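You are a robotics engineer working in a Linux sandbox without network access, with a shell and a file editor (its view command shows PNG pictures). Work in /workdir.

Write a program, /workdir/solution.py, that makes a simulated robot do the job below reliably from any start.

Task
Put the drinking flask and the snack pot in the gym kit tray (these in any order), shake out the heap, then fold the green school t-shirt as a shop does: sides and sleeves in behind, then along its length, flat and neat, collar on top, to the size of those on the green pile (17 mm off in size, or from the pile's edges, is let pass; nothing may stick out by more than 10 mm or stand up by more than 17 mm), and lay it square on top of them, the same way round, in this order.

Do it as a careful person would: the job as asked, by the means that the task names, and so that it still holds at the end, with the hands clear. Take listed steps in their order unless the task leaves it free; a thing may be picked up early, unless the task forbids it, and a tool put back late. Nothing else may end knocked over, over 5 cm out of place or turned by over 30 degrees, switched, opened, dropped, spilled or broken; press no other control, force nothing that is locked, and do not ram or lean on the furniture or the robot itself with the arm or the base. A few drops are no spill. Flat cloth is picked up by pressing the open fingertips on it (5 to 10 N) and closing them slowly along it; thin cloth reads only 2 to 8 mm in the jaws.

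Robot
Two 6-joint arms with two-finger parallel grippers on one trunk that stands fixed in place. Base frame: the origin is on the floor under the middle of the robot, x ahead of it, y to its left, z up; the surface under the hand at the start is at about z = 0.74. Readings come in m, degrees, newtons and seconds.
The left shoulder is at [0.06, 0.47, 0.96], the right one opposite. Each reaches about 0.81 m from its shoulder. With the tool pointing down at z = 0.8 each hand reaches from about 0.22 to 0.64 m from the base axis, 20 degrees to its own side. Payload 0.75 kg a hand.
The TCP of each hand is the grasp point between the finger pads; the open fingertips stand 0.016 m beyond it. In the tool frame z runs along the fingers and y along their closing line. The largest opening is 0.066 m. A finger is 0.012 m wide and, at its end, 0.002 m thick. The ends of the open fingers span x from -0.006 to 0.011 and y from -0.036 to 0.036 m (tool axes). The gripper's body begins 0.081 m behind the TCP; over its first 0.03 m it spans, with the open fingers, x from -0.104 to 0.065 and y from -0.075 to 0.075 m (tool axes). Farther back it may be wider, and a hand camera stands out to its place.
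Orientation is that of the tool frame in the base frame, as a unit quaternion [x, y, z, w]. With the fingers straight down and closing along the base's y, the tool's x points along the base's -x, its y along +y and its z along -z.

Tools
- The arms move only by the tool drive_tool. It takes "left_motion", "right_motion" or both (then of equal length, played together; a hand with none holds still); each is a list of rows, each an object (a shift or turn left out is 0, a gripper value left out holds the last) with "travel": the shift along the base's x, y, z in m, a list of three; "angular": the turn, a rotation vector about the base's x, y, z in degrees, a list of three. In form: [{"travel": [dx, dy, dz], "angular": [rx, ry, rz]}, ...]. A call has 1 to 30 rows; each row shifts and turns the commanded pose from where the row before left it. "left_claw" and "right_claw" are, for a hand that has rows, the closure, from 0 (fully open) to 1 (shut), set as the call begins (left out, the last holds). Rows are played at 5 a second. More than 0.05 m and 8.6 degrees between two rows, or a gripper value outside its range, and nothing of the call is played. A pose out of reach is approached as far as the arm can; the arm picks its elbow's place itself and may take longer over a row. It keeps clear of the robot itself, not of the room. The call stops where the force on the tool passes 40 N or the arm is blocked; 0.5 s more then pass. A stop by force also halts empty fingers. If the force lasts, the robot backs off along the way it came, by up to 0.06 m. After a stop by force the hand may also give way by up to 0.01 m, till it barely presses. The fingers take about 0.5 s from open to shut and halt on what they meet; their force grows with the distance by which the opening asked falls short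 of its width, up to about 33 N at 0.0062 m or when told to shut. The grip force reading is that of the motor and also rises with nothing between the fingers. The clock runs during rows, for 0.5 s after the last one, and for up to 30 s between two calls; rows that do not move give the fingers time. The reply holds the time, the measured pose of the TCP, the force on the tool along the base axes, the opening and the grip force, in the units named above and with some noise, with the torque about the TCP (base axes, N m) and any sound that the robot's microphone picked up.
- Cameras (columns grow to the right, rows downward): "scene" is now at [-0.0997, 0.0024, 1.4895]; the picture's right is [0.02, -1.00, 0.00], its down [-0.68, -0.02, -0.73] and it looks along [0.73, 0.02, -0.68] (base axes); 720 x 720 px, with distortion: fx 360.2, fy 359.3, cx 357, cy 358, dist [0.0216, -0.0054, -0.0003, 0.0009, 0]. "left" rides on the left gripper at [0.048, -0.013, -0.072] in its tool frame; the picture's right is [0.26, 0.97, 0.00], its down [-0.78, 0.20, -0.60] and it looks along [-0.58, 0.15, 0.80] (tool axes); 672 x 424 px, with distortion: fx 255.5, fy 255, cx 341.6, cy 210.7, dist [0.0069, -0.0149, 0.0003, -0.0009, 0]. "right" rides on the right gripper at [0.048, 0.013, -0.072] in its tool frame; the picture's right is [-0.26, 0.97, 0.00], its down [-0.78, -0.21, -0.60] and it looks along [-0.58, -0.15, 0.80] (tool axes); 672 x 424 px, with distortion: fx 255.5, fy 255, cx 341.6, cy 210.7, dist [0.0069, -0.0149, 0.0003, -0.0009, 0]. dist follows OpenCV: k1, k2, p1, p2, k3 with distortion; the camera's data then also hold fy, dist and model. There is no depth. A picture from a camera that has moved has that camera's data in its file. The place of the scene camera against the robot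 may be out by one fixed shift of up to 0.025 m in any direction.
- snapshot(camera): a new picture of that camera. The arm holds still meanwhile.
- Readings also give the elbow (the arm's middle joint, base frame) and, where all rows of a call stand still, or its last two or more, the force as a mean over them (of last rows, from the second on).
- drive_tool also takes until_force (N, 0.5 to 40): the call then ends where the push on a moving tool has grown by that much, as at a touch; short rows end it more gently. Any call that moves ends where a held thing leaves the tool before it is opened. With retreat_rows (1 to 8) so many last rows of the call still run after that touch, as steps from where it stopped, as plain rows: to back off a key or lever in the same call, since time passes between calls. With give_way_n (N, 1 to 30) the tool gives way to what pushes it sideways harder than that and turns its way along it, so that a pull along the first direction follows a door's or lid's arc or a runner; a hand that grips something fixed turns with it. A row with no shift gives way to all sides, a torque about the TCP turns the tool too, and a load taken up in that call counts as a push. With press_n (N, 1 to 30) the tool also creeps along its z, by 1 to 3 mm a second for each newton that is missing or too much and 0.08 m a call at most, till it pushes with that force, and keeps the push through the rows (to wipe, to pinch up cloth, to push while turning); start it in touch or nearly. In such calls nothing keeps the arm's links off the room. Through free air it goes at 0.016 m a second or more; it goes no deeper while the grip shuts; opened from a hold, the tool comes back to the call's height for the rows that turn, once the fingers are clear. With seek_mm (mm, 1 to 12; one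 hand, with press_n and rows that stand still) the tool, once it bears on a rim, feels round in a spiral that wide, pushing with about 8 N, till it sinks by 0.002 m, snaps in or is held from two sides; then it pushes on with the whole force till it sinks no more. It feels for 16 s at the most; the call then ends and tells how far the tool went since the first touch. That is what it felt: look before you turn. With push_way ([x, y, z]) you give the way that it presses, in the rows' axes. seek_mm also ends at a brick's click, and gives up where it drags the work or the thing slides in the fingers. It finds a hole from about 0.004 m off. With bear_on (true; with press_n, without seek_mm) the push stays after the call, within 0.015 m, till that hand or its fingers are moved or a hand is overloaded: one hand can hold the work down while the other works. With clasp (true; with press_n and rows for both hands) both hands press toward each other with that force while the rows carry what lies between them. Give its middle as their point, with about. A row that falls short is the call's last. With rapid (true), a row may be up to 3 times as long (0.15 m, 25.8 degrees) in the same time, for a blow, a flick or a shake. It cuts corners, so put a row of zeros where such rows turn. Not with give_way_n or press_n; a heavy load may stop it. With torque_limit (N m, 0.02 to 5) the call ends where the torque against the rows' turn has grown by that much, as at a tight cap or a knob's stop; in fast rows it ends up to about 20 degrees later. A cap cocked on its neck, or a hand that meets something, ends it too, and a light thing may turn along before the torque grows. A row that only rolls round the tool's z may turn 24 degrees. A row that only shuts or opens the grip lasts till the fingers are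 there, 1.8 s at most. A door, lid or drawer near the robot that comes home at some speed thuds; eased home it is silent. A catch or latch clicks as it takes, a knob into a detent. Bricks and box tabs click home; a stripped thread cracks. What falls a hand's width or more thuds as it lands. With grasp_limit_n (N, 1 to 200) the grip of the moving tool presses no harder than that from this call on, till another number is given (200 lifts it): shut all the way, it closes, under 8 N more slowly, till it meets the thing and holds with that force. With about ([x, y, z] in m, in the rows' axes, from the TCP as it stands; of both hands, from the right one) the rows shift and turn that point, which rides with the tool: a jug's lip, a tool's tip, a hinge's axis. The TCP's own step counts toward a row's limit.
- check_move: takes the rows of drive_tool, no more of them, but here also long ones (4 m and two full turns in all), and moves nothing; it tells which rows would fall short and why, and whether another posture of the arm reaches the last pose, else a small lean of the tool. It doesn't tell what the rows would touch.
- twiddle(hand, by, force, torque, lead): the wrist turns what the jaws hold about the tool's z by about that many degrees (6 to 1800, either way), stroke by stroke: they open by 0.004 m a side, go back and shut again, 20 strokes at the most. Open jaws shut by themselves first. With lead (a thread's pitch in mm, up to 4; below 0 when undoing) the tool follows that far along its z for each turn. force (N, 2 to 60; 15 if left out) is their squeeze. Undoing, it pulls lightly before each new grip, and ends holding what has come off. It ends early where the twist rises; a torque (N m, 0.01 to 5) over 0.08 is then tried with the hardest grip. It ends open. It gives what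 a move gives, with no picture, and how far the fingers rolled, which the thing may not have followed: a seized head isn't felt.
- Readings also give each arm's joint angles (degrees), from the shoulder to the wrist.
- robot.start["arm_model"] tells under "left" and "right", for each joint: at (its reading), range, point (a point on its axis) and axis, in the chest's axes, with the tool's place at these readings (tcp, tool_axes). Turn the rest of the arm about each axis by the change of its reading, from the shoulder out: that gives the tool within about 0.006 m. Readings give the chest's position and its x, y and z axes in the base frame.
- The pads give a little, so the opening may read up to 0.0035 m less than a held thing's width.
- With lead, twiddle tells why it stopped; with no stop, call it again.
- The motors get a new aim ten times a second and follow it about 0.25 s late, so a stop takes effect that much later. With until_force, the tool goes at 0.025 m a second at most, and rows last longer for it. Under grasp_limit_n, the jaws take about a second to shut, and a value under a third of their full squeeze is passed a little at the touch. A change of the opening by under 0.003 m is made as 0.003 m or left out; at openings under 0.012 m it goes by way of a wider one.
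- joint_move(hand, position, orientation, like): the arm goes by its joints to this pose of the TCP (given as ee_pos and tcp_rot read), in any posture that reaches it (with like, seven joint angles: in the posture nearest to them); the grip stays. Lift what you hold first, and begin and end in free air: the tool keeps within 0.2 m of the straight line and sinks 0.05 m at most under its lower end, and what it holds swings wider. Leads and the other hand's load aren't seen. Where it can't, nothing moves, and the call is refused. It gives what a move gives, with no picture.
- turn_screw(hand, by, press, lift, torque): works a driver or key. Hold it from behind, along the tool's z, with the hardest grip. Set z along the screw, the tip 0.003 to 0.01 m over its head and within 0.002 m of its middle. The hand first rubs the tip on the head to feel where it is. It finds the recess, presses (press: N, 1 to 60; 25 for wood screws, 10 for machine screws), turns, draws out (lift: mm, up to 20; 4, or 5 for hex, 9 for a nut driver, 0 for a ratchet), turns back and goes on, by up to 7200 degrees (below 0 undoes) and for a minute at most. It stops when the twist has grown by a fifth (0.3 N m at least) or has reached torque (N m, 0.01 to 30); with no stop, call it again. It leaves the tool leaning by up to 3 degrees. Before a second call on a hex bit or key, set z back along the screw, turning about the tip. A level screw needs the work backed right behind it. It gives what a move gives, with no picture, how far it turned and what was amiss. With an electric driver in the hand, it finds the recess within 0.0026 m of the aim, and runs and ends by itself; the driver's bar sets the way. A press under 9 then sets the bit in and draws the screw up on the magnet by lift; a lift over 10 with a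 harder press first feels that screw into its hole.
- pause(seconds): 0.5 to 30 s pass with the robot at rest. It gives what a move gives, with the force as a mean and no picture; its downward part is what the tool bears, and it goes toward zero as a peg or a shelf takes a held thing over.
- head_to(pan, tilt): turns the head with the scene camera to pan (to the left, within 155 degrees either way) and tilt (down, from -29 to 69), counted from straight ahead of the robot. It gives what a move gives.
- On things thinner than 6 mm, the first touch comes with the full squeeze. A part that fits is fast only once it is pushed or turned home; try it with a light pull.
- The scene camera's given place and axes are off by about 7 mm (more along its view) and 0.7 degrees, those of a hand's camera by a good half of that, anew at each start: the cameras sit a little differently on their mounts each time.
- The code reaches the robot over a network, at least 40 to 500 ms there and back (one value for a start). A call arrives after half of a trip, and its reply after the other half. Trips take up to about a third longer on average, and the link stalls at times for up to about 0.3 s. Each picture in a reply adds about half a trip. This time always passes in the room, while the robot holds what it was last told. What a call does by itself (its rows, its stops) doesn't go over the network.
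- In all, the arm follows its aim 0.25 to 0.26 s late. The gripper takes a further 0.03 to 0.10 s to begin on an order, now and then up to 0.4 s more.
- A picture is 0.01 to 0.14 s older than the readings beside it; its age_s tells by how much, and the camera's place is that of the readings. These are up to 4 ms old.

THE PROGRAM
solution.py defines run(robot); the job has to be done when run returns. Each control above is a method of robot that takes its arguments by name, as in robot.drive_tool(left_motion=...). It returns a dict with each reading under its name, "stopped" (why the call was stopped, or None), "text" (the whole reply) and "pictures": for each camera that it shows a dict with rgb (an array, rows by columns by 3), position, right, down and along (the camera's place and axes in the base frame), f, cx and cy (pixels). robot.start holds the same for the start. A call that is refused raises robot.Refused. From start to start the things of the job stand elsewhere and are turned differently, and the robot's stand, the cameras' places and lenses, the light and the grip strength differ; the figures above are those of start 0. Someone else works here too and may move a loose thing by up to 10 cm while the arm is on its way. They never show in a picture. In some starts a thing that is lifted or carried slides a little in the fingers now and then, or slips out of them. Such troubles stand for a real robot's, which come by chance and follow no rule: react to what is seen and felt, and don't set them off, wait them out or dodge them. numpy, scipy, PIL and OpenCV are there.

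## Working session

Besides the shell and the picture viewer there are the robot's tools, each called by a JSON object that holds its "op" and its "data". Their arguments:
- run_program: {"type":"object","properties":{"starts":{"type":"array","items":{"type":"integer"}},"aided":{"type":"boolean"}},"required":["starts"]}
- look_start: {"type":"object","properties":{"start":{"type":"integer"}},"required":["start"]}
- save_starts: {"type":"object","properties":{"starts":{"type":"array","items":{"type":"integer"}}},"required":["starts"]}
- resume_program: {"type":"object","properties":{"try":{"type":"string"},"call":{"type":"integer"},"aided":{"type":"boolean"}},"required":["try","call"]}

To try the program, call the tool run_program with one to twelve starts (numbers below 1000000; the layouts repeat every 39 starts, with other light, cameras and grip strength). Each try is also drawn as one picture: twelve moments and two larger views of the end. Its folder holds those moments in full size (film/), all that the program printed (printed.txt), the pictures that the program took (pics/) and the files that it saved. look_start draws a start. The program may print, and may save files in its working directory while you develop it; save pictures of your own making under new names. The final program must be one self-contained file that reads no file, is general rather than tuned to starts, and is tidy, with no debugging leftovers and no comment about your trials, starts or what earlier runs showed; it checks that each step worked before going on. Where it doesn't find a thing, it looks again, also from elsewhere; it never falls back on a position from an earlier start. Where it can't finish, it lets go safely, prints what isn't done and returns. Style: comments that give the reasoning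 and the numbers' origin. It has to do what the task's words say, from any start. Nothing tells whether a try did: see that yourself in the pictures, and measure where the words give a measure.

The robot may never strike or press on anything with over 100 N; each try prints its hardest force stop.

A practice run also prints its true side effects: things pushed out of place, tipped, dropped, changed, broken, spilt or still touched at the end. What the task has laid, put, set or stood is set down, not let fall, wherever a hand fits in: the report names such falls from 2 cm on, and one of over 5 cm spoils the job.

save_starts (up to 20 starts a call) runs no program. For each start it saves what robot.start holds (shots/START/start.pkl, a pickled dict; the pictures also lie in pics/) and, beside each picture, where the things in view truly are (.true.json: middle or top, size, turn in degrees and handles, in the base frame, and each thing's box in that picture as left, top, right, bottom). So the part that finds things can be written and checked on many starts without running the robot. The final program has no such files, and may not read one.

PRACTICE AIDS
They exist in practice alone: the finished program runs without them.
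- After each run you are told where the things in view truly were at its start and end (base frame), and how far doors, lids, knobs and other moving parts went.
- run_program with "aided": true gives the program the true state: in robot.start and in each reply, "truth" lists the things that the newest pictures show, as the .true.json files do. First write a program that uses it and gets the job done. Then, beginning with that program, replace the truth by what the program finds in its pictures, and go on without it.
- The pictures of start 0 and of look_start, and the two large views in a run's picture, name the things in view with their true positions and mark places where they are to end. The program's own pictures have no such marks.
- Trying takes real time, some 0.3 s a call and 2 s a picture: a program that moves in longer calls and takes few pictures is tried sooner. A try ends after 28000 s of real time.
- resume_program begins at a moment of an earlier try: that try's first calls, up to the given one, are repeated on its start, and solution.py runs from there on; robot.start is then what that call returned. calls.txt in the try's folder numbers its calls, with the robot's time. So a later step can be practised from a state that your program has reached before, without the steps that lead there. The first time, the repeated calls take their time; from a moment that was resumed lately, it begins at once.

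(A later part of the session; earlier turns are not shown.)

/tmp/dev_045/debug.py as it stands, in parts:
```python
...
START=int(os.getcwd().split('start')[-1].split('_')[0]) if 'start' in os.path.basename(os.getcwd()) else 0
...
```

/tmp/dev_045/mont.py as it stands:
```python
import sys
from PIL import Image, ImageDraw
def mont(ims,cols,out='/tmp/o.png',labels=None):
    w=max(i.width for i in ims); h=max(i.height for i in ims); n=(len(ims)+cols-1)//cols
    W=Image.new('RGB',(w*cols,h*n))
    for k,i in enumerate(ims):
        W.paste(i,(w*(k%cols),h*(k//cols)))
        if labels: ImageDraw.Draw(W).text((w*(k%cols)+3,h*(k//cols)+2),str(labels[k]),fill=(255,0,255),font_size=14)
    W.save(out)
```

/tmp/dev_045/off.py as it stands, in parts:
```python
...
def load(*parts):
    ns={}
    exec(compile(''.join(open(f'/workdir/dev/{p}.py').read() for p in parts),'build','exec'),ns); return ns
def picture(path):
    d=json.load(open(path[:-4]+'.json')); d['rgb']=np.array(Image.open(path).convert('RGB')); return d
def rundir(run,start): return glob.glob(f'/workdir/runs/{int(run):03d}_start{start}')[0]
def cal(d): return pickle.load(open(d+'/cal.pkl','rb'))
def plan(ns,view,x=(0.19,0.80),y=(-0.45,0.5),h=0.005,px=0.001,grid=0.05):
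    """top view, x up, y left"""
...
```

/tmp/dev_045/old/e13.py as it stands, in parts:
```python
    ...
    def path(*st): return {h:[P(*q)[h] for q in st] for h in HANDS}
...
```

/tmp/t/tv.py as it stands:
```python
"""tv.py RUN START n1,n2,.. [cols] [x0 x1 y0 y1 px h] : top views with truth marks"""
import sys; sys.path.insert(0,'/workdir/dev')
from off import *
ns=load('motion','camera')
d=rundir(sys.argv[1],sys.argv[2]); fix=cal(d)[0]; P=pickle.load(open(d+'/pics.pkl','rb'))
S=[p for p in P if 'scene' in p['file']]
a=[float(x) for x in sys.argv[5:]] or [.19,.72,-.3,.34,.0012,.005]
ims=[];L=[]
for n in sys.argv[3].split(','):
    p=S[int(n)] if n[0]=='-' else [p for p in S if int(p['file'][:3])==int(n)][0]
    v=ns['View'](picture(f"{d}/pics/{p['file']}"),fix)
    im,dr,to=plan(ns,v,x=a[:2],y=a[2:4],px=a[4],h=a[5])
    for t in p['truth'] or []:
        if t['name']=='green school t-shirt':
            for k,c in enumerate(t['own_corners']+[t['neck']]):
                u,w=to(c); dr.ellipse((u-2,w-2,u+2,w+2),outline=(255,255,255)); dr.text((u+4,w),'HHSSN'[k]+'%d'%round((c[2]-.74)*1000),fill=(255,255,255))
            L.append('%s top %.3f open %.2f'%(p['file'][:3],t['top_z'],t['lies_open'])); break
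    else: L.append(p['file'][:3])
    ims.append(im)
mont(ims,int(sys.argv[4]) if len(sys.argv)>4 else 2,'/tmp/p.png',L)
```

```bash
cd /workdir; cat > /tmp/t/fin.py <<'EOF'
"""fin.py RUN:START,RUN:START,... [cols] : plan view of the last scene picture with the true top pile shirt's box and the shirt's corners"""
import sys,re,glob; sys.path.insert(0,'/workdir/dev')
from off import *
ns=load('motion','camera')
ims=[];T=[]
for rs in sys.argv[1].split(','):
    r,s,*n=rs.split(':')
    d=rundir(r,s)
    fix=cal(d)[0]; P=pickle.load(open(d+'/pics.pkl','rb'))
    S=[p for p in P if 'scene' in p['file']]
    p=S[-1] if not n else [p for p in S if int(p['file'][:3])==int(n[0])][0]
    v=ns['View'](picture(f"{d}/pics/{p['file']}"),fix)
    top=[q for q in p['truth'] or [] if q['name']=='folded green t-shirt' and q['centre'][2]>0.77]
    c=top[0]['centre'] if top else (0.37,-0.28)
    im,dr,to=plan(ns,v,x=(c[0]-0.17,c[0]+0.16),y=(c[1]-0.15,c[1]+0.15),px=0.0006,h=0.068); tz=0
    for q in p['truth'] or []:
        if q['name']=='folded green t-shirt':
            a=np.radians(q['yaw']+90); R=np.array([[np.cos(a),np.sin(a)],[-np.sin(a),np.cos(a)]])
            dr.polygon([to(c) for c in np.array([(1,1),(1,-1),(-1,-1),(-1,1)])*(0.1145,0.0945)@R+q['centre'][:2]],outline=(255,0,255) if q['centre'][2]>0.77 else (120,0,120))
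        if q['name']=='green school t-shirt':
            dr.polygon([to(c) for c in q['corners']],outline=(255,255,0)); tz=q['top_z']
            for k,c in enumerate(q['own_corners']+[q['neck']]):
                u,w=to(c); dr.ellipse((u-2,w-2,u+2,w+2),outline=(255,255,255)); dr.text((u+4,w),'HHSSN'[k]+'%d'%round((c[2]-.788)*1000),fill=(255,255,255))
    ims.append(im); T.append(f'{rs} {tz}')
mont(ims,int(sys.argv[2]) if len(sys.argv)>2 else min(len(ims),4),'/tmp/p.png',T)
EOF
python3 /tmp/t/fin.py 049:46:170,049:46:151 2; python3 - <<'EOF'
import pickle
P=pickle.load(open('/workdir/runs/049_start46/pics.pkl','rb'))
for t in P[-1]['truth']: print(t)
EOF
grep -n '^\[' runs/049_start46/log.txt | tail -32
```

```text
{'name': 'drinking flask', 'centre': [0.649, -0.321, 0.801], 'size': [0.044, 0.044, 0.103], 'yaw': -91.0, 'tilt': 0, 'foot_top_z': [0.75, 0.853]}
{'name': 'gym tray', 'top': [0.614, -0.348, 0.75], 'size': [0.124, 0.144], 'yaw': -91.0}
{'name': 'snack pot', 'centre': [0.596, -0.353, 0.766], 'size': [0.05, 0.064, 0.033], 'yaw': -88.0, 'tilt': 0, 'foot_top_z': [0.75, 0.783]}
{'name': 'green school t-shirt', 'centre': [0.355, -0.213, 0.799], 'corners': [[0.263, -0.117, 0.794], [0.258, -0.309, 0.8], [0.442, -0.319, 0.791], [0.458, -0.121, 0.811]], 'top_z': 0.821, 'own_corners': [[0.445, -0.178, 0.797], [0.435, -0.273, 0.799], [0.381, -0.275, 0.8], [0.33, -0.169, 0.796]], 'lies_open': 0.31, 'neck': [0.466, -0.21, 0.789]}
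{'name': 'folded green t-shirt', 'centre': [0.363, -0.216, 0.777], 'size': [0.189, 0.229, 0.021], 'yaw': -85.0, 'tilt': 0, 'foot_top_z': [0.767, 0.788]}
{'name': 'folded green t-shirt', 'centre': [0.383, -0.216, 0.756], 'size': [0.189, 0.229, 0.021], 'yaw': -89.0, 'tilt': 0, 'foot_top_z': [0.744, 0.768]}
{'name': 'pile board', 'centre': [0.478, -0.293, 0.743], 'size': [0.25, 0.44, 0.006], 'yaw': -91.0, 'tilt': 0, 'foot_top_z': [0.74, 0.746]}
{'name': 'gym kit tray', 'centre': [0.614, -0.348, 0.761], 'size': [0.13, 0.15, 0.03], 'yaw': -91.0, 'tilt': 0, 'foot_top_z': [0.746, 0.776]}
3:[  24|179.8] slide_along  L [0.299 0.006 0.781] e=[ 0 -1  1] l=11 F=[ 0 -1  3] w=0.0 R [0.52  0.002 0.78 ] e=[-6 -1  0] l=19 F=[-5 -6  2] w=0.0
4:[  28|180.9] slide_along  L [0.299 0.008 0.754] e=[0 0 1] l=11 F=[ 0 -2  4] w=0.0 R [0.525 0.002 0.757] e=[-6 -1  3] l=21 F=[3 5 2] w=0.0
5:[  40|182.3] press        L [0.299 0.008 0.746] e=[ 0  0 -6] l=11 F=[ 1 -2  4] w=0.0 R [0.525 0.002 0.749] e=[-6 -1 -5] l=21 F=[2 2 3] w=0.0
6:[  51|183.5] slide_along  L [0.331 0.005 0.744] e=[-3 -2  0] l=11 F=[-7 10  7] w=0.0 R [0.553 0.004 0.747] e=[-7  2  1] l=28 F=[-6 -6  8] w=0.0
7:[  65|186.7] slide_along  L [0.341 0.239 0.883] e=[ 1 -1 -7] l=15 F=[ 7 -6 -3] w=40.1 R [ 0.338 -0.24   0.885] e=[-2  0 -5] l=15 F=[ 7  4 -2] w=40.1
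11:[  73|190.2] press_on     L [0.27  0.117 0.77 ] e=[ 2 -1  0] l=12 F=[ 1 -2  5] w=50.0 R [ 0.25  -0.047  0.773] e=[-2  1  3] l=12 F=[1 1 3] w=50.0
12:[  77|191.3] press_on     L [0.268 0.119 0.747] e=[ 3  0 -1] l=12 F=[ 2 -1  4] w=50.0 R [ 0.25  -0.048  0.748] e=[-4  0  3] l=12 F=[0 1 4] w=50.0
13:[  89|192.9] press        L [0.268 0.119 0.745] e=[ 3  0 -3] l=12 F=[-1  3 10] w=50.7 R [ 0.25  -0.047  0.744] e=[-3  0 -1] l=12 F=[ 0 -1 13] w=50.7
14:[ 109|194.7] grip         L [0.265 0.12  0.744] e=[0 1 4] l=11 F=[-3  4  6] w=3.1 R [ 0.251 -0.046  0.745] e=[-3  2  5] l=12 F=[-2 -3  9] w=3.7
16:[ 178|199.0] fold_shoulde L [0.678 0.075 0.761] e=[-4  0 -4] l=46 F=[-19   9   5] w=2.7 R [ 0.661 -0.081  0.762] e=[-6  4 -3] l=46 F=[-14  -8   7] w=3.7
17:[ 198|200.2] grip         L [0.679 0.075 0.758] e=[-3 -1 -6] l=46 F=[-10   4   5] w=15.6 R [ 0.662 -0.083  0.76 ] e=[-5  2 -4] l=46 F=[-15  -9   6] w=15.6
18:[ 216|203.6] wipe_off     L [0.335 0.399 0.962] e=[ 5 -1  2] l=1 F=[ 8 -2  0] w=15.6 R [ 0.33  -0.414  0.959] e=[ 0  6 -1] l=1 F=[8 1 0] w=15.6
21:[ 224|207.6] push_pile    R [ 0.37  -0.407  0.763] e=[-1  2  8] l=26 F=[ 1 -1  5] w=66.0
22:[ 228|210.2] press        R [ 0.369 -0.407  0.751] e=[-2  2 -4] l=26 F=[0 0 4] w=66.0
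23:[ 235|213.8] push_pile    R [ 0.37  -0.314  0.764] e=[-1 -6  3] l=26 F=[-4 -6  9] w=65.6
24:[ 240|216.7] push_pile    R [ 0.326 -0.516  0.955] e=[-4  4 -5] l=2 F=[ 2  0 -5] w=66.0
29:[ 252|221.3] press_on     L [0.488 0.093 0.775] e=[0 2 2] l=13 F=[ 0 -1  4] w=53.7 R [ 0.483 -0.083  0.771] e=[ 0 -3 -2] l=14 F=[2 1 4] w=53.7
30:[ 260|222.3] press_on     L [0.489 0.092 0.752] e=[2 2 3] l=14 F=[ 4 -2  4] w=53.7 R [ 0.481 -0.079  0.753] e=[-2 -2  0] l=15 F=[-6 -5  7] w=53.4
31:[ 276|223.9] press        L [0.489 0.092 0.747] e=[ 2  2 -2] l=14 F=[-4  4 15] w=54.4 R [ 0.481 -0.079  0.751] e=[-2 -2 -2] l=15 F=[-7 -5  9] w=53.4
32:[ 302|225.7] grip         L [0.489 0.085 0.746] e=[ 2 -5  3] l=15 F=[-8  5  7] w=7.1 R [ 0.48  -0.074  0.75 ] e=[-3  3  3] l=15 F=[-4 -1  4] w=7.1
36:[ 345|230.2] drag_onto    L [ 0.401 -0.151  0.826] e=[ 2  3 -7] l=37 F=[ 1 -1  3] w=6.5 R [ 0.507 -0.274  0.833] e=[-4  5  0] l=24 F=[-12  -2   0] w=6.5
38:[ 371|232.1] drag_onto    L [ 0.364 -0.143  0.811] e=[  0   5 -17] l=27 F=[-5 12 -1] w=6.5 R [ 0.424 -0.299  0.823] e=[-3  4 -5] l=22 F=[10  4 -4] w=6.5
40:[ 404|234.0] drag_onto    L [ 0.325 -0.139  0.81 ] e=[  0   2 -11] l=21 F=[-2  2  1] w=6.1 R [ 0.343 -0.306  0.819] e=[-2  2 -2] l=22 F=[ 8  3 -4] w=6.1
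42:[ 440|235.9] drag_onto    L [ 0.275 -0.129  0.791] e=[  6   6 -15] l=20 F=[  8 -20   1] w=6.5 R [ 0.279 -0.302  0.809] e=[-2  0  3] l=21 F=[ 7  3 -4] w=6.1
44:[ 459|237.2] grip         L [ 0.271 -0.129  0.789] e=[  2   6 -16] l=19 F=[-2  8  0] w=22.4 R [ 0.279 -0.301  0.809] e=[-2  1  4] l=22 F=[3 0 2] w=22.1
45:[ 475|239.5] drag_onto    L [ 0.241 -0.107  0.859] e=[ -2   5 -26] l=18 F=[ 0  1 -7] w=22.8 R [ 0.252 -0.33   0.886] e=[-5 -2  1] l=21 F=[ 1  1 -7] w=22.1
46:[ 480|243.4] drag_onto    L [0.381 0.101 0.856] e=[  1   1 -14] l=35 F=[ 8 -8 -4] w=65.6 R [ 0.327 -0.519  0.961] e=[-3  1  1] l=1 F=[-6  2 -3] w=66.0
51:[ 488|246.0] drag_onto    R [ 0.345 -0.223  1.012] e=[ 0 -2  2] l=21 F=[-9 -6 -5] w=66.0
```

View /tmp/p.png

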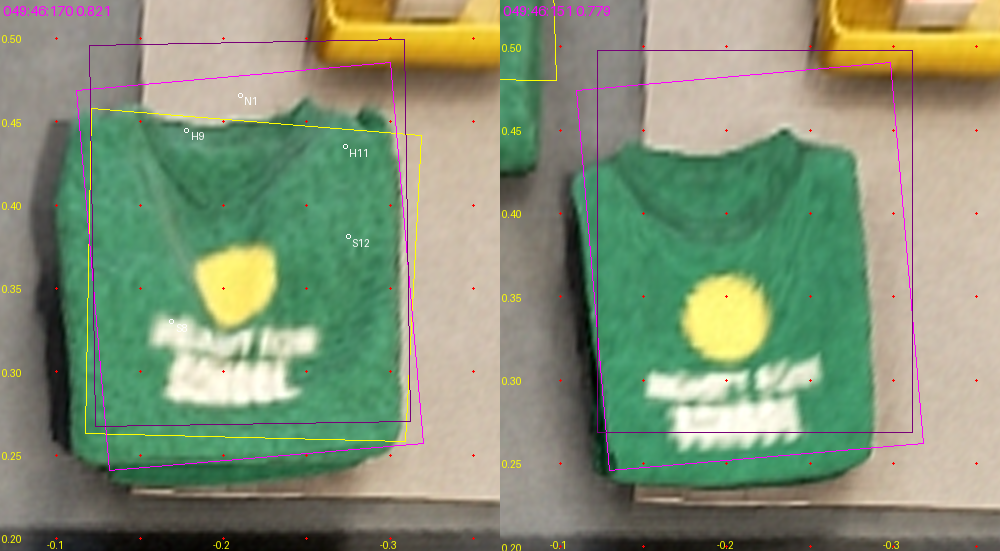

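View /workdir/runs/049_start46/pics/169_left.png

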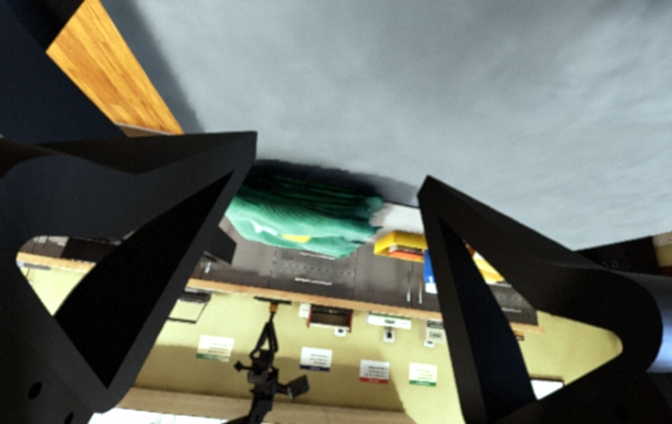

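```bash
cd /workdir; python3 - <<'EOF'
import pickle
P=pickle.load(open('/workdir/runs/049_start46/pics.pkl','rb'))
for p in P:
    print(p['file'],[(t['centre'],t['yaw']) for t in p['truth'] if t['name']=='folded green t-shirt'])
EOF
for s in 17 42 40 58 6 10 2 37; do echo "== $s"; grep -E '^(FLAT|STRIP|TROUBLE|SIDE2|MISSED|NEXT|AGAIN|SHORT|BACK)' -A0 runs/046_start$s/log.txt | grep -v '^--' | cut -c1-170; tail -1 runs/046_start$s/calls.txt | cut -c1-60; done
```

```text
129_scene.png [([0.378, -0.296, 0.777], -90.0), ([0.388, -0.293, 0.756], -93.0)]
136_scene.png [([0.378, -0.296, 0.777], -90.0), ([0.388, -0.293, 0.756], -93.0)]
145_scene.png [([0.378, -0.296, 0.777], -90.0), ([0.388, -0.293, 0.756], -93.0)]
151_scene.png [([0.368, -0.214, 0.777], -85.0), ([0.383, -0.217, 0.756], -90.0)]
152_scene.png [([0.368, -0.214, 0.777], -85.0), ([0.383, -0.217, 0.756], -90.0)]
157_scene.png [([0.383, -0.216, 0.756], -89.0), ([0.364, -0.216, 0.777], -85.0)]
159_scene.png [([0.364, -0.216, 0.777], -85.0), ([0.383, -0.216, 0.756], -89.0)]
161_scene.png [([0.364, -0.216, 0.777], -85.0), ([0.383, -0.216, 0.756], -89.0)]
163_scene.png [([0.364, -0.216, 0.777], -85.0), ([0.383, -0.216, 0.756], -89.0)]
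165_scene.png [([0.363, -0.216, 0.777], -85.0), ([0.383, -0.216, 0.756], -89.0)]
169_left.png [([0.363, -0.216, 0.777], -85.0), ([0.383, -0.216, 0.756], -89.0)]
170_scene.png [([0.363, -0.216, 0.777], -85.0), ([0.383, -0.216, 0.756], -89.0)]
172_right.png [([0.363, -0.216, 0.777], -85.0), ([0.383, -0.216, 0.756], -89.0)]
== 17
NEXT left hem [0.316 0.238]
NEXT right shoulder [0.319 0.087]
FLAT False [0.459, 0.248, -98.67] astray 0.38 crease [0.133 0.128 0.13  0.13  0.134 0.14  0.141] print 1495
TROUBLE the shirt does not lie flat
AGAIN
NEXT right shoulder [0.317 0.084]
FLAT True [0.46, 0.256, -98.433] astray 0.05 crease [0.146 0.13  0.131 0.131 0.134 0.139 0.143] print 0
FLAT False [0.458, 0.277, -97.577] astray 0.27 crease [0.156 0.151 0.149 0.146 0.143 0.141 0.141] print 1607
FLAT True [0.405, 0.273, -96.176] astray 0.05 crease [0.082 0.085 0.085 0.087 0.089 0.094 0.1  ] print 0
SIDE2 [-0.009  0.149]
SIDE2 [0.307 0.238]
STRIP [  0.409   0.285 -97.657] 0.431 [0.162 0.169 0.171 0.177 0.179 0.188 0.188]
STRIP [ 6.19000e-01 -1.00000e-03 -1.77241e+02] 0.403 [0.159 0.165 0.173 0.177 0.178 0.181 0.185]
SHORT 0.062
SHORT 0.0
BACK [-0.001 -0.082] of 0.078
254 431.8 s snapshot
== 42
NEXT left hem [0.316 0.228]
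NEXT right shoulder [0.329 0.073]
FLAT False [0.463, 0.245, -100.858] astray 0.36 crease [0.134 0.122 0.123 0.122 0.127 0.134 0.135] print 1023
FLAT True [0.347, 0.269, -87.603] astray 0.21 crease [0.038 0.044 0.055 0.061 0.069 0.083 0.096] print 0
FLAT False [0.469, 0.265, -102.218] astray 0.45 crease [0.149 0.144 0.142 0.136 0.13  0.126 0.123] print 910
FLAT True [0.38, 0.277, -96.898] astray 0.23 crease [0.062 0.055 0.052 0.056 0.057 0.065 0.074] print 0
FLAT False [0.372, 0.268, -88.652] astray 0.37 crease [0.06  0.075 0.084 0.096 0.101 0.106 0.119] print 598
FLAT True [0.298, 0.298, -85.119] astray 0.26 crease [-0.02  -0.009 -0.     0.012  0.026  0.046  0.063] print 0
TROUBLE the first side does not fold
159 247.8 s drive_tool
== 40
NEXT left shoulder [0.31  0.089]
FLAT False [0.413, -0.096, 90.9] astray 0.13 crease [0.13  0.135 0.138 0.137 0.136 0.139 0.145] print 1397
FLAT True [0.344, -0.112, 87.337] astray 0.1 crease [0.083 0.081 0.082 0.083 0.085 0.086 0.09 ] print 0
SIDE2 [-0.007 -0.148]
SIDE2 [ 0.316 -0.243]
STRIP [ 0.353 -0.125 85.006] 0.43 [0.163 0.172 0.179 0.189 0.194 0.197 0.202]
STRIP [  0.62    0.    178.975] 0.405 [0.162 0.166 0.174 0.184 0.186 0.192 0.2  ]
SHORT 0.046
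SHORT 0.0
BACK [ 0.002 -0.052] of 0.051
166 332.9 s snapshot
== 58
NEXT left shoulder [0.311 0.076]
FLAT True [0.429, -0.113, 95.559] astray 0.06 crease [0.165 0.158 0.15  0.145 0.134 0.134 0.131] print 0
FLAT False [0.412, -0.104, 94.684] astray 0.05 crease [0.154 0.14  0.133 0.125 0.12  0.116 0.115] print 1115
FLAT True [0.294, -0.093, 82.711] astray 0.41 crease [0.043 0.048 0.053 0.058 0.065 0.076 0.079] print 0
FLAT False [0.353, -0.114, 85.907] astray 0.02 crease [0.105 0.106 0.095 0.095 0.099 0.11  0.111] print 1293
FLAT True [0.327, -0.111, 87.707] astray 0.16 crease [0.066 0.068 0.068 0.072 0.071 0.075 0.079] print 0
SIDE2 [-0.007 -0.143]
SIDE2 [ 0.315 -0.245]
STRIP [ 0.345 -0.127 85.929] 0.433 [0.159 0.165 0.171 0.18  0.184 0.191 0.193]
STRIP [ 5.98000e-01 -6.00000e-02  1.65541e+02] 0.404 [0.17  0.177 0.18  0.181 0.182 0.188 0.192]
STRIP [ 5.95000e-01 -3.40000e-02  1.71428e+02] 0.394 [0.171 0.177 0.18  0.183 0.185 0.188 0.194]
STRIP [ 5.930e-01 -2.200e-02  1.732e+02] 0.388 [0.17  0.177 0.181 0.183 0.185 0.186 0.194]
MISSED ['right']
MISSED ['right']
MISSED ['right']
TROUBLE the fingers get no hold of the cloth
162 310.5 s drive_tool
== 6
NEXT left shoulder [0.307 0.087]
FLAT True [0.406, -0.108, 89.13] astray 0.31 crease [0.175 0.168 0.161 0.155 0.148 0.149 0.148] print 0
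FLAT False [0.431, -0.088, 96.181] astray 0.08 crease [0.16  0.144 0.134 0.128 0.123 0.125 0.129] print 1125
FLAT True [0.353, -0.103, 88.006] astray 0.13 crease [0.091 0.091 0.091 0.093 0.095 0.095 0.097] print 0
SIDE2 [-0.012 -0.144]
SIDE2 [ 0.31  -0.236]
STRIP [ 0.354 -0.117 86.022] 0.43 [0.173 0.178 0.187 0.191 0.191 0.192 0.194]
STRIP [6.14000e-01 1.60000e-02 1.82442e+02] 0.401 [0.176 0.179 0.188 0.187 0.185 0.184 0.188]
SHORT 0.074
SHORT 0.0
BACK [ 0.003 -0.088] of 0.073
170 326.5 s snapshot
== 10
NEXT left shoulder [0.313 0.077]
FLAT False [0.42, -0.105, 91.454] astray 0.22 crease [0.151 0.151 0.152 0.15  0.151 0.152 0.148] print 1247
FLAT True [0.334, -0.102, 85.683] astray 0.22 crease [0.082 0.086 0.087 0.088 0.091 0.095 0.099] print 0
FLAT False [0.392, -0.089, 89.108] astray 0.26 crease [0.133 0.132 0.133 0.132 0.127 0.127 0.13 ] print 1244
FLAT True [0.341, -0.103, 85.376] astray 0.21 crease [0.085 0.087 0.09  0.093 0.097 0.1   0.103] print 0
FLAT False [0.397, -0.108, 90.684] astray 0.16 crease [0.146 0.141 0.136 0.132 0.131 0.128 0.127] print 1276
FLAT True [0.338, -0.11, 88.04] astray 0.24 crease [0.082 0.084 0.086 0.088 0.09  0.09  0.092] print 0
TROUBLE the first side does not fold
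AGAIN
NEXT left hem [0.293 0.227]
NEXT right shoulder [0.347 0.068]
FLAT True [0.486, 0.251, -99.93] astray 0.3 crease [0.161 0.163 0.161 0.151 0.146 0.147 0.149] print 0
FLAT False [0.458, 0.251, -98.807] astray 0.38 crease [0.137 0.135 0.133 0.134 0.138 0.145 0.147] print 1607
FLAT True [0.402, 0.283, -97.2] astray 0.2 crease [0.084 0.087 0.087 0.088 0.089 0.09  0.092] print 0
FLAT False [0.465, 0.267, -99.413] astray 0.26 crease [0.143 0.138 0.137 0.137 0.135 0.134 0.137] print 1599
FLAT True [0.407, 0.282, -96.465] astray 0.05 crease [0.086 0.09  0.092 0.094 0.097 0.101 0.105] print 0
SIDE2 [-0.005  0.146]
SIDE2 [0.309 0.243]
STRIP [  0.416   0.292 -97.254] 0.433 [0.164 0.173 0.177 0.181 0.181 0.185 0.184]
STRIP [ 6.21000e-01  1.10000e-02 -1.76625e+02] 0.404 [0.162 0.17  0.173 0.177 0.179 0.181 0.184]
SHORT 0.07
SHORT 0.006
SHORT 0.0
BACK [-0.006 -0.088] of 0.087
329 573.0 s snapshot
== 2
NEXT left shoulder [0.305 0.08 ]
FLAT False [0.427, -0.103, 92.831] astray 0.0 crease [0.146 0.156 0.156 0.153 0.148 0.148 0.145] print 1167
FLAT True [0.344, -0.112, 87.384] astray 0.03 crease [0.085 0.085 0.086 0.086 0.089 0.091 0.094] print 0
SIDE2 [-0.01  -0.149]
SIDE2 [ 0.318 -0.246]
STRIP [ 0.347 -0.122 85.109] 0.422 [0.159 0.167 0.179 0.182 0.186 0.191 0.192]
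STRIP [6.1900e-01 3.0000e-03 1.8016e+02] 0.397 [0.148 0.162 0.174 0.18  0.182 0.184 0.188]
SHORT 0.056
SHORT 0.0
BACK [ 0.003 -0.081] of 0.063
166 328.9 s snapshot
== 37
NEXT left hem [0.336 0.225]
NEXT right shoulder [0.342 0.03 ]
FLAT False [0.498, 0.255, -104.084] astray 0.15 crease [0.169 0.162 0.15  0.143 0.136 0.139 0.138] print 1203
FLAT True [0.403, 0.28, -96.076] astray 0.19 crease [0.084 0.086 0.088 0.088 0.088 0.091 0.097] print 0
SIDE2 [-0.015  0.151]
SIDE2 [0.311 0.25 ]
STRIP [  0.412   0.289 -97.611] 0.431 [0.167 0.174 0.18  0.177 0.179 0.184 0.184]
STRIP [ 6.36000e-01 -3.00000e-03 -1.77982e+02] 0.424 [0.162 0.169 0.175 0.179 0.178 0.183 0.184]
SHORT 0.062
SHORT 0.0
BACK [ 0.014 -0.073] of 0.07
182 367.7 s snapshot
```

```bash
cd /workdir; for s in 42 10 17; do echo "== $s"; grep -B1 -E '^FLAT' runs/046_start$s/log.txt | grep pic | awk '{print $2}' | tr '\n' ' '; echo; done; grep -v '^  locate' runs/046_start42/log.txt | sed -n '/NEXT right shoulder/,$p' | cut -c1-200 | head -70
```

```text
== 42
098_scene.png 113_scene.png 125_scene.png 141_scene.png 155_scene.png 173_scene.png 
== 10
084_scene.png 097_scene.png 110_scene.png 122_scene.png 134_scene.png 146_scene.png 225_scene.png 236_scene.png 247_scene.png 258_scene.png 269_scene.png 
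== 17
102_scene.png 173_scene.png 188_scene.png 199_scene.png 
NEXT right shoulder [0.329 0.073]
[ 627|106.2] grip         R [ 0.603 -0.142  0.747] e=[-2 -2 -3] l=15 F=[-15 -10   3] w=29.9
[ 649|109.2] press_on     R [0.34  0.079 0.767] e=[-1 -5 -3] l=9 F=[ -7 -14   3] w=39.9
[ 656|110.2] press_on     R [0.343 0.084 0.749] e=[ 2 -5 -2] l=11 F=[ -5 -11   4] w=39.9
[ 669|111.8] press        R [0.345 0.088 0.744] e=[ 3 -1 -6] l=12 F=[-3 -5 10] w=39.9
[ 685|113.5] grip         R [0.348 0.088 0.744] e=[ 6 -1  4] l=12 F=[ -7 -14   8] w=3.6
[ 710|116.6] lift         L [0.422 0.246 1.185] e=[  2  -4 -15] l=52 F=[ 4 -1  0] w=2.8 R [ 0.426 -0.092  1.18 ] e=[  6   3 -20] l=51 F=[ 1  2 -4] w=3.5
[ 720|118.0] shake        L [0.422 0.247 1.196] e=[ 2 -3 -4] l=53 F=[-5  2 -7] w=2.8 R [ 0.423 -0.097  1.195] e=[ 3 -2 -5] l=52 F=[-6 -6 -7] w=3.5
  pic 093_scene.png [[0.499, 0.197, 0.974], [0.408, 0.239, 1.199], [0.408, -0.054, 1.095], [0.454, -0.045, 0.839]] [0.443, -0.132, 1.072] open 0.18 top 1.205
SAG 0.01 span 0.345
[ 751|121.4] spread       L [0.338 0.241 0.754] e=[-2  0  2] l=3 F=[ 2 -1  4] w=2.9 R [ 0.283 -0.095  0.75 ] e=[ 3 -4 -2] l=1 F=[2 4 1] w=3.5
[ 759|122.6] grip         L [0.336 0.242 0.75 ] e=[-4  1 -1] l=2 F=[-2  2  4] w=15.9 R [ 0.282 -0.095  0.749] e=[ 2 -4 -2] l=1 F=[1 2 2] w=16.5
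[ 767|125.3] wipe_off     L [0.327 0.359 0.887] e=[-3 -1 -3] l=17 F=[ 7 -3 -2] w=15.9 R [ 0.33  -0.321  0.888] e=[ 0 -1 -2] l=17 F=[6 4 0] w=16.5
  pic 098_scene.png [[0.6, 0.178, 0.742], [0.322, 0.228, 0.764], [0.367, -0.075, 0.741], [0.648, -0.117, 0.752]] [0.395, -0.161, 0.742] open 0.78 top 0.779
FLAT False [0.463, 0.245, -100.858] astray 0.36 crease [0.134 0.122 0.123 0.122 0.127 0.134 0.135] print 1023
[ 774|128.9] press_on     L [0.523 0.176 0.767] e=[-5  1 -3] l=2 F=[-5  3  3] w=39.9 R [ 0.493 -0.149  0.77 ] e=[ 1 -3  0] l=1 F=[-1 -1  3] w=40.5
[ 779|129.9] press_on     L [0.525 0.174 0.745] e=[-8  1 -6] l=2 F=[-12   8   4] w=39.8 R [ 0.492 -0.147  0.748] e=[ 2 -3  0] l=1 F=[1 0 4] w=40.5
[ 792|131.5] press        L [0.528 0.173 0.742] e=[-4  0 -9] l=2 F=[-10   6   9] w=39.7 R [ 0.494 -0.145  0.741] e=[ 4 -2 -7] l=1 F=[-4 -3 12] w=40.1
[ 808|133.3] grip         L [0.53  0.172 0.743] e=[-3 -1  5] l=1 F=[-11   6   8] w=3.8 R [ 0.496 -0.145  0.74 ] e=[ 5 -1  4] l=1 F=[-2 -2 12] w=3.6
[ 832|136.0] lift         L [0.421 0.233 1.193] e=[ 1 -1 -7] l=50 F=[ 4 -3  4] w=3.5 R [ 0.428 -0.091  1.18 ] e=[  8   4 -20] l=50 F=[ 1  1 -4] w=3.4
[ 841|137.4] shake        L [0.415 0.233 1.2  ] e=[-5 -1  0] l=51 F=[-5  4 -7] w=3.6 R [ 0.424 -0.093  1.19 ] e=[  4   2 -10] l=51 F=[-4 -4 -6] w=3.4
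  pic 106_scene.png [[0.429, 0.225, 1.143], [0.341, 0.25, 1.021], [0.401, 0.006, 0.862], [0.456, -0.062, 1.065]] [0.429, -0.11, 1.095] open 0.18 top 1.221
SAG 0.03 span 0.329
[ 854|138.9] shake        L [0.418 0.247 1.199] e=[-2  1 -1] l=51 F=[-5  3 -7] w=3.6 R [ 0.424 -0.092  1.194] e=[ 4  3 -6] l=52 F=[-6 -6 -8] w=3.4
  pic 108_scene.png [[0.43, 0.238, 1.142], [0.346, 0.262, 1.018], [0.404, 0.011, 0.866], [0.448, -0.053, 1.067]] [0.43, -0.106, 1.098] open 0.17 top 1.22
SAG 0.01 span 0.341
[ 884|142.2] spread       L [0.338 0.237 0.756] e=[-2  0  4] l=2 F=[ 2 -1  4] w=3.6 R [ 0.282 -0.093  0.749] e=[ 2 -2 -3] l=1 F=[2 4 2] w=3.6
[ 893|143.4] grip         L [0.336 0.237 0.754] e=[-4  1  4] l=2 F=[-2  1  3] w=15.6 R [ 0.281 -0.094  0.749] e=[ 1 -3 -2] l=1 F=[ 0 -1  2] w=15.6
[ 903|146.4] wipe_off     L [0.326 0.359 0.889] e=[-4 -1 -1] l=17 F=[ 8 -3 -1] w=15.6 R [ 0.332 -0.321  0.887] e=[ 2 -1 -3] l=17 F=[ 6  3 -1] w=15.6
  pic 113_scene.png [[0.396, 0.249, 0.742], [0.43, 0.255, 0.742], [0.607, -0.047, 0.747], [0.419, -0.083, 0.749]] [0.361, -0.125, 0.742] open 0.63 top 0.775
FLAT True [0.347, 0.269, -87.603] astray 0.21 crease [0.038 0.044 0.055 0.061 0.069 0.083 0.096] print 0
[ 909|149.5] press_on     L [0.482 0.226 0.772] e=[-2  1  2] l=2 F=[ 2 -1  3] w=39.6 R [ 0.499 -0.091  0.765] e=[ 2 -2 -5] l=1 F=[1 1 3] w=39.6
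[ 913|150.7] press_on     L [0.48  0.227 0.745] e=[-6  3 -1] l=2 F=[-8  5  4] w=39.6 R [ 0.498 -0.091  0.748] e=[ 2 -3 -5] l=1 F=[1 0 4] w=39.6
[ 925|152.3] press        L [0.483 0.225 0.741] e=[-3  2 -5] l=2 F=[-8  4 12] w=39.9 R [ 0.499 -0.09   0.741] e=[  3  -3 -12] l=1 F=[-10  -9  10] w=39.3
[ 941|154.1] grip         L [0.483 0.221 0.742] e=[-3 -2  5] l=2 F=[-8  5 12] w=2.7 R [ 0.501 -0.09   0.74 ] e=[ 6 -3  3] l=1 F=[-10  -8   8] w=2.7
[ 967|156.9] lift         L [0.421 0.224 1.188] e=[  1  -3 -12] l=50 F=[ 1 -1 -3] w=2.4 R [ 0.425 -0.094  1.181] e=[  5   1 -19] l=50 F=[ 1  2 -4] w=2.5
[ 976|158.3] shake        L [0.416 0.227 1.191] e=[-4  0 -9] l=51 F=[-3  2 -6] w=2.4 R [ 0.423 -0.094  1.191] e=[ 3  1 -9] l=52 F=[-6 -7 -7] w=2.5
  pic 121_scene.png [[0.44, 0.262, 0.935], [0.42, 0.251, 1.145], [0.46, -0.054, 1.097], [0.38, -0.011, 0.826]] [0.406, -0.117, 1.058] open 0.16 top 1.208
SAG 0.0 span 0.322
[1014|161.6] spread       L [0.339 0.219 0.755] e=[-1  1  3] l=2 F=[1 0 4] w=2.4 R [ 0.283 -0.094  0.749] e=[ 3 -3 -3] l=1 F=[2 4 2] w=2.4
[1037|162.8] grip         L [0.337 0.219 0.753] e=[-3  1  2] l=2 F=[-2  1  4] w=16.4 R [ 0.282 -0.094  0.749] e=[ 2 -3 -2] l=1 F=[-2 -1  2] w=16.4
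[1054|165.6] wipe_off     L [0.327 0.359 0.89 ] e=[-3 -1  0] l=17 F=[ 7 -4  0] w=16.4 R [ 0.332 -0.321  0.887] e=[ 2 -1 -3] l=16 F=[7 4 0] w=16.4
  pic 125_scene.png [[0.581, 0.216, 0.742], [0.366, 0.261, 0.743], [0.39, -0.077, 0.758], [0.618, -0.037, 0.741]] [0.397, -0.142, 0.742] open 0.78 top 0.771
FLAT False [0.469, 0.265, -102.218] astray 0.45 crease [0.149 0.144 0.142 0.136 0.13  0.126 0.123] print 910
[1061|169.2] press_on     L [0.531 0.206 0.771] e=[-4  0  1] l=2 F=[ 2 -1  4] w=40.4 R [ 0.489 -0.131  0.767] e=[ 1 -4 -3] l=1 F=[-6 -4  3] w=40.4
[1071|170.1] press_on     L [0.531 0.209 0.744] e=[-8  2 -3] l=2 F=[-13   6   3] w=40.4 R [ 0.486 -0.128  0.746] e=[-1 -5 -4] l=1 F=[-8 -7  4] w=40.4
[1092|171.7] press        L [0.535 0.207 0.742] e=[-4  0 -5] l=2 F=[-8  4  9] w=40.3 R [ 0.488 -0.127  0.74 ] e=[  1  -3 -11] l=1 F=[-14 -10  13] w=39.6
[1120|173.5] grip         L [0.536 0.206 0.742] e=[-3  0  4] l=2 F=[-12   6   9] w=4.0 R [ 0.49  -0.124  0.74 ] e=[2 0 5] l=1 F=[-2  0 10] w=3.4
[1146|176.4] lift         L [0.42  0.249 1.188] e=[  0   0 -12] l=50 F=[ 2 -2 -2] w=3.8 R [ 0.427 -0.092  1.183] e=[  7   3 -17] l=50 F=[ 0  1 -3] w=3.2
[1159|177.7] shake        L [0.416 0.25  1.195] e=[-4  1 -5] l=51 F=[-4  4 -6] w=3.8 R [ 0.425 -0.096  1.193] e=[ 5 -1 -7] l=52 F=[-6 -6 -7] w=3.2
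  pic 133_scene.png [[0.439, 0.264, 1.169], [0.401, 0.263, 1.033], [0.39, -0.015, 0.889], [0.467, -0.073, 1.072]] [0.432, -0.12, 1.117] open 0.19 top 1.212
SAG 0.035 span 0.343
[1172|179.2] shake        L [0.417 0.26  1.198] e=[-3 -2 -2] l=51 F=[-5  2 -6] w=3.7 R [ 0.423 -0.094  1.193] e=[ 3  1 -7] l=52 F=[-6 -7 -7] w=3.2
  pic 135_scene.png [[0.439, 0.275, 1.172], [0.404, 0.273, 1.036], [0.383, -0.003, 0.892], [0.464, -0.064, 1.073]] [0.426, -0.116, 1.115] open 0.18 top 1.215
SAG 0.02 span 0.357
[1185|180.7] shake        L [0.415 0.272 1.195] e=[-5  3 -5] l=51 F=[-4  2 -6] w=3.7 R [ 0.424 -0.093  1.195] e=[ 4  2 -5] l=52 F=[-6 -6 -8] w=3.2
  pic 137_scene.png [[0.438, 0.284, 1.168], [0.408, 0.28, 1.031], [0.38, 0.003, 0.897], [0.462, -0.054, 1.076]] [0.424, -0.114, 1.118] open 0.18 top 1.214
SAG 0.0 span 0.365
[1218|184.0] spread       L [0.338 0.26  0.755] e=[-2 -1  3] l=2 F=[ 2 -1  2] w=3.7 R [ 0.283 -0.091  0.757] e=[3 0 5] l=2 F=[1 0 3] w=3.2
[1227|185.2] grip         L [0.337 0.261 0.753] e=[-3  0  2] l=1 F=[ 2 -1  4] w=15.7 R [ 0.282 -0.091  0.754] e=[2 0 3] l=1 F=[1 2 3] w=16.2
[1239|188.3] wipe_off     L [0.327 0.36  0.89 ] e=[-3  0  0] l=17 F=[ 7 -2  0] w=15.7 R [ 0.331 -0.321  0.888] e=[ 1 -1 -2] l=17 F=[7 3 0] w=16.2
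  pic 141_scene.png [[0.377, 0.273, 0.747], [0.48, 0.253, 0.742], [0.576, -0.029, 0.747], [0.412, -0.072, 0.772]] [0.349, -0.132, 0.742] open 0.62 top 0.775
FLAT True [0.38, 0.277, -96.898] astray 0.23 crease [0.062 0.055 0.052 0.056 0.057 0.065 0.074] print 0
[1246|191.7] press_on     L [0.507 0.238 0.771] e=[-4  2  1] l=2 F=[1 0 4] w=39.7 R [ 0.472 -0.089  0.767] e=[ 0 -2 -3] l=1 F=[-9 -7  2] w=40.2
[1249|192.7] press_on     L [0.508 0.238 0.745] e=[-8  3 -3] l=3 F=[-10   5   3] w=39.7 R [ 0.473 -0.088  0.749] e=[ 0 -3 -2] l=1 F=[-7 -6  3] w=40.2
[1261|194.2] press        L [0.512 0.236 0.742] e=[-4  1 -5] l=2 F=[-9  4 10] w=39.4 R [ 0.475 -0.086  0.741] e=[  2  -2 -10] l=1 F=[-8 -7  9] w=39.9
[1277|196.0] grip         L [0.513 0.235 0.742] e=[-2  1  4] l=2 F=[-1  1 10] w=2.3 R [ 0.475 -0.086  0.74 ] e=[ 2 -1  4] l=1 F=[4 3 7] w=2.8
[1303|198.8] lift         L [0.422 0.234 1.185] e=[  2  -4 -15] l=50 F=[ 1  0 -3] w=2.2 R [ 0.429 -0.091  1.185] e=[  9   4 -15] l=50 F=[ 3  4 -1] w=2.7
[1313|200.2] shake        L [0.418 0.239 1.193] e=[-2  0 -7] l=51 F=[-5  2 -7] w=2.2 R [ 0.422 -0.091  1.189] e=[  2   4 -11] l=51 F=[-2 -2 -7] w=2.7
  pic 149_scene.png [[0.441, 0.252, 0.969], [0.444, 0.241, 1.134], [0.473, -0.076, 1.107], [0.378, -0.013, 0.835]] [0.432, -0.121, 1.063] open 0.2 top 1.21
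```

```bash
cd /workdir; python3 /tmp/t/tv.py 046 42 98,113,125,141,155,173 3 .19 .72 -.25 .36 .0011 .005; cp /tmp/p.png /tmp/p1.png; python3 /tmp/t/tv.py 046 10 84,97,110,122,134,146,225,236,247 3 .19 .72 -.25 .36 .0011 .005; cp /tmp/p.png /tmp/p2.png
```

```text
(no output)
```

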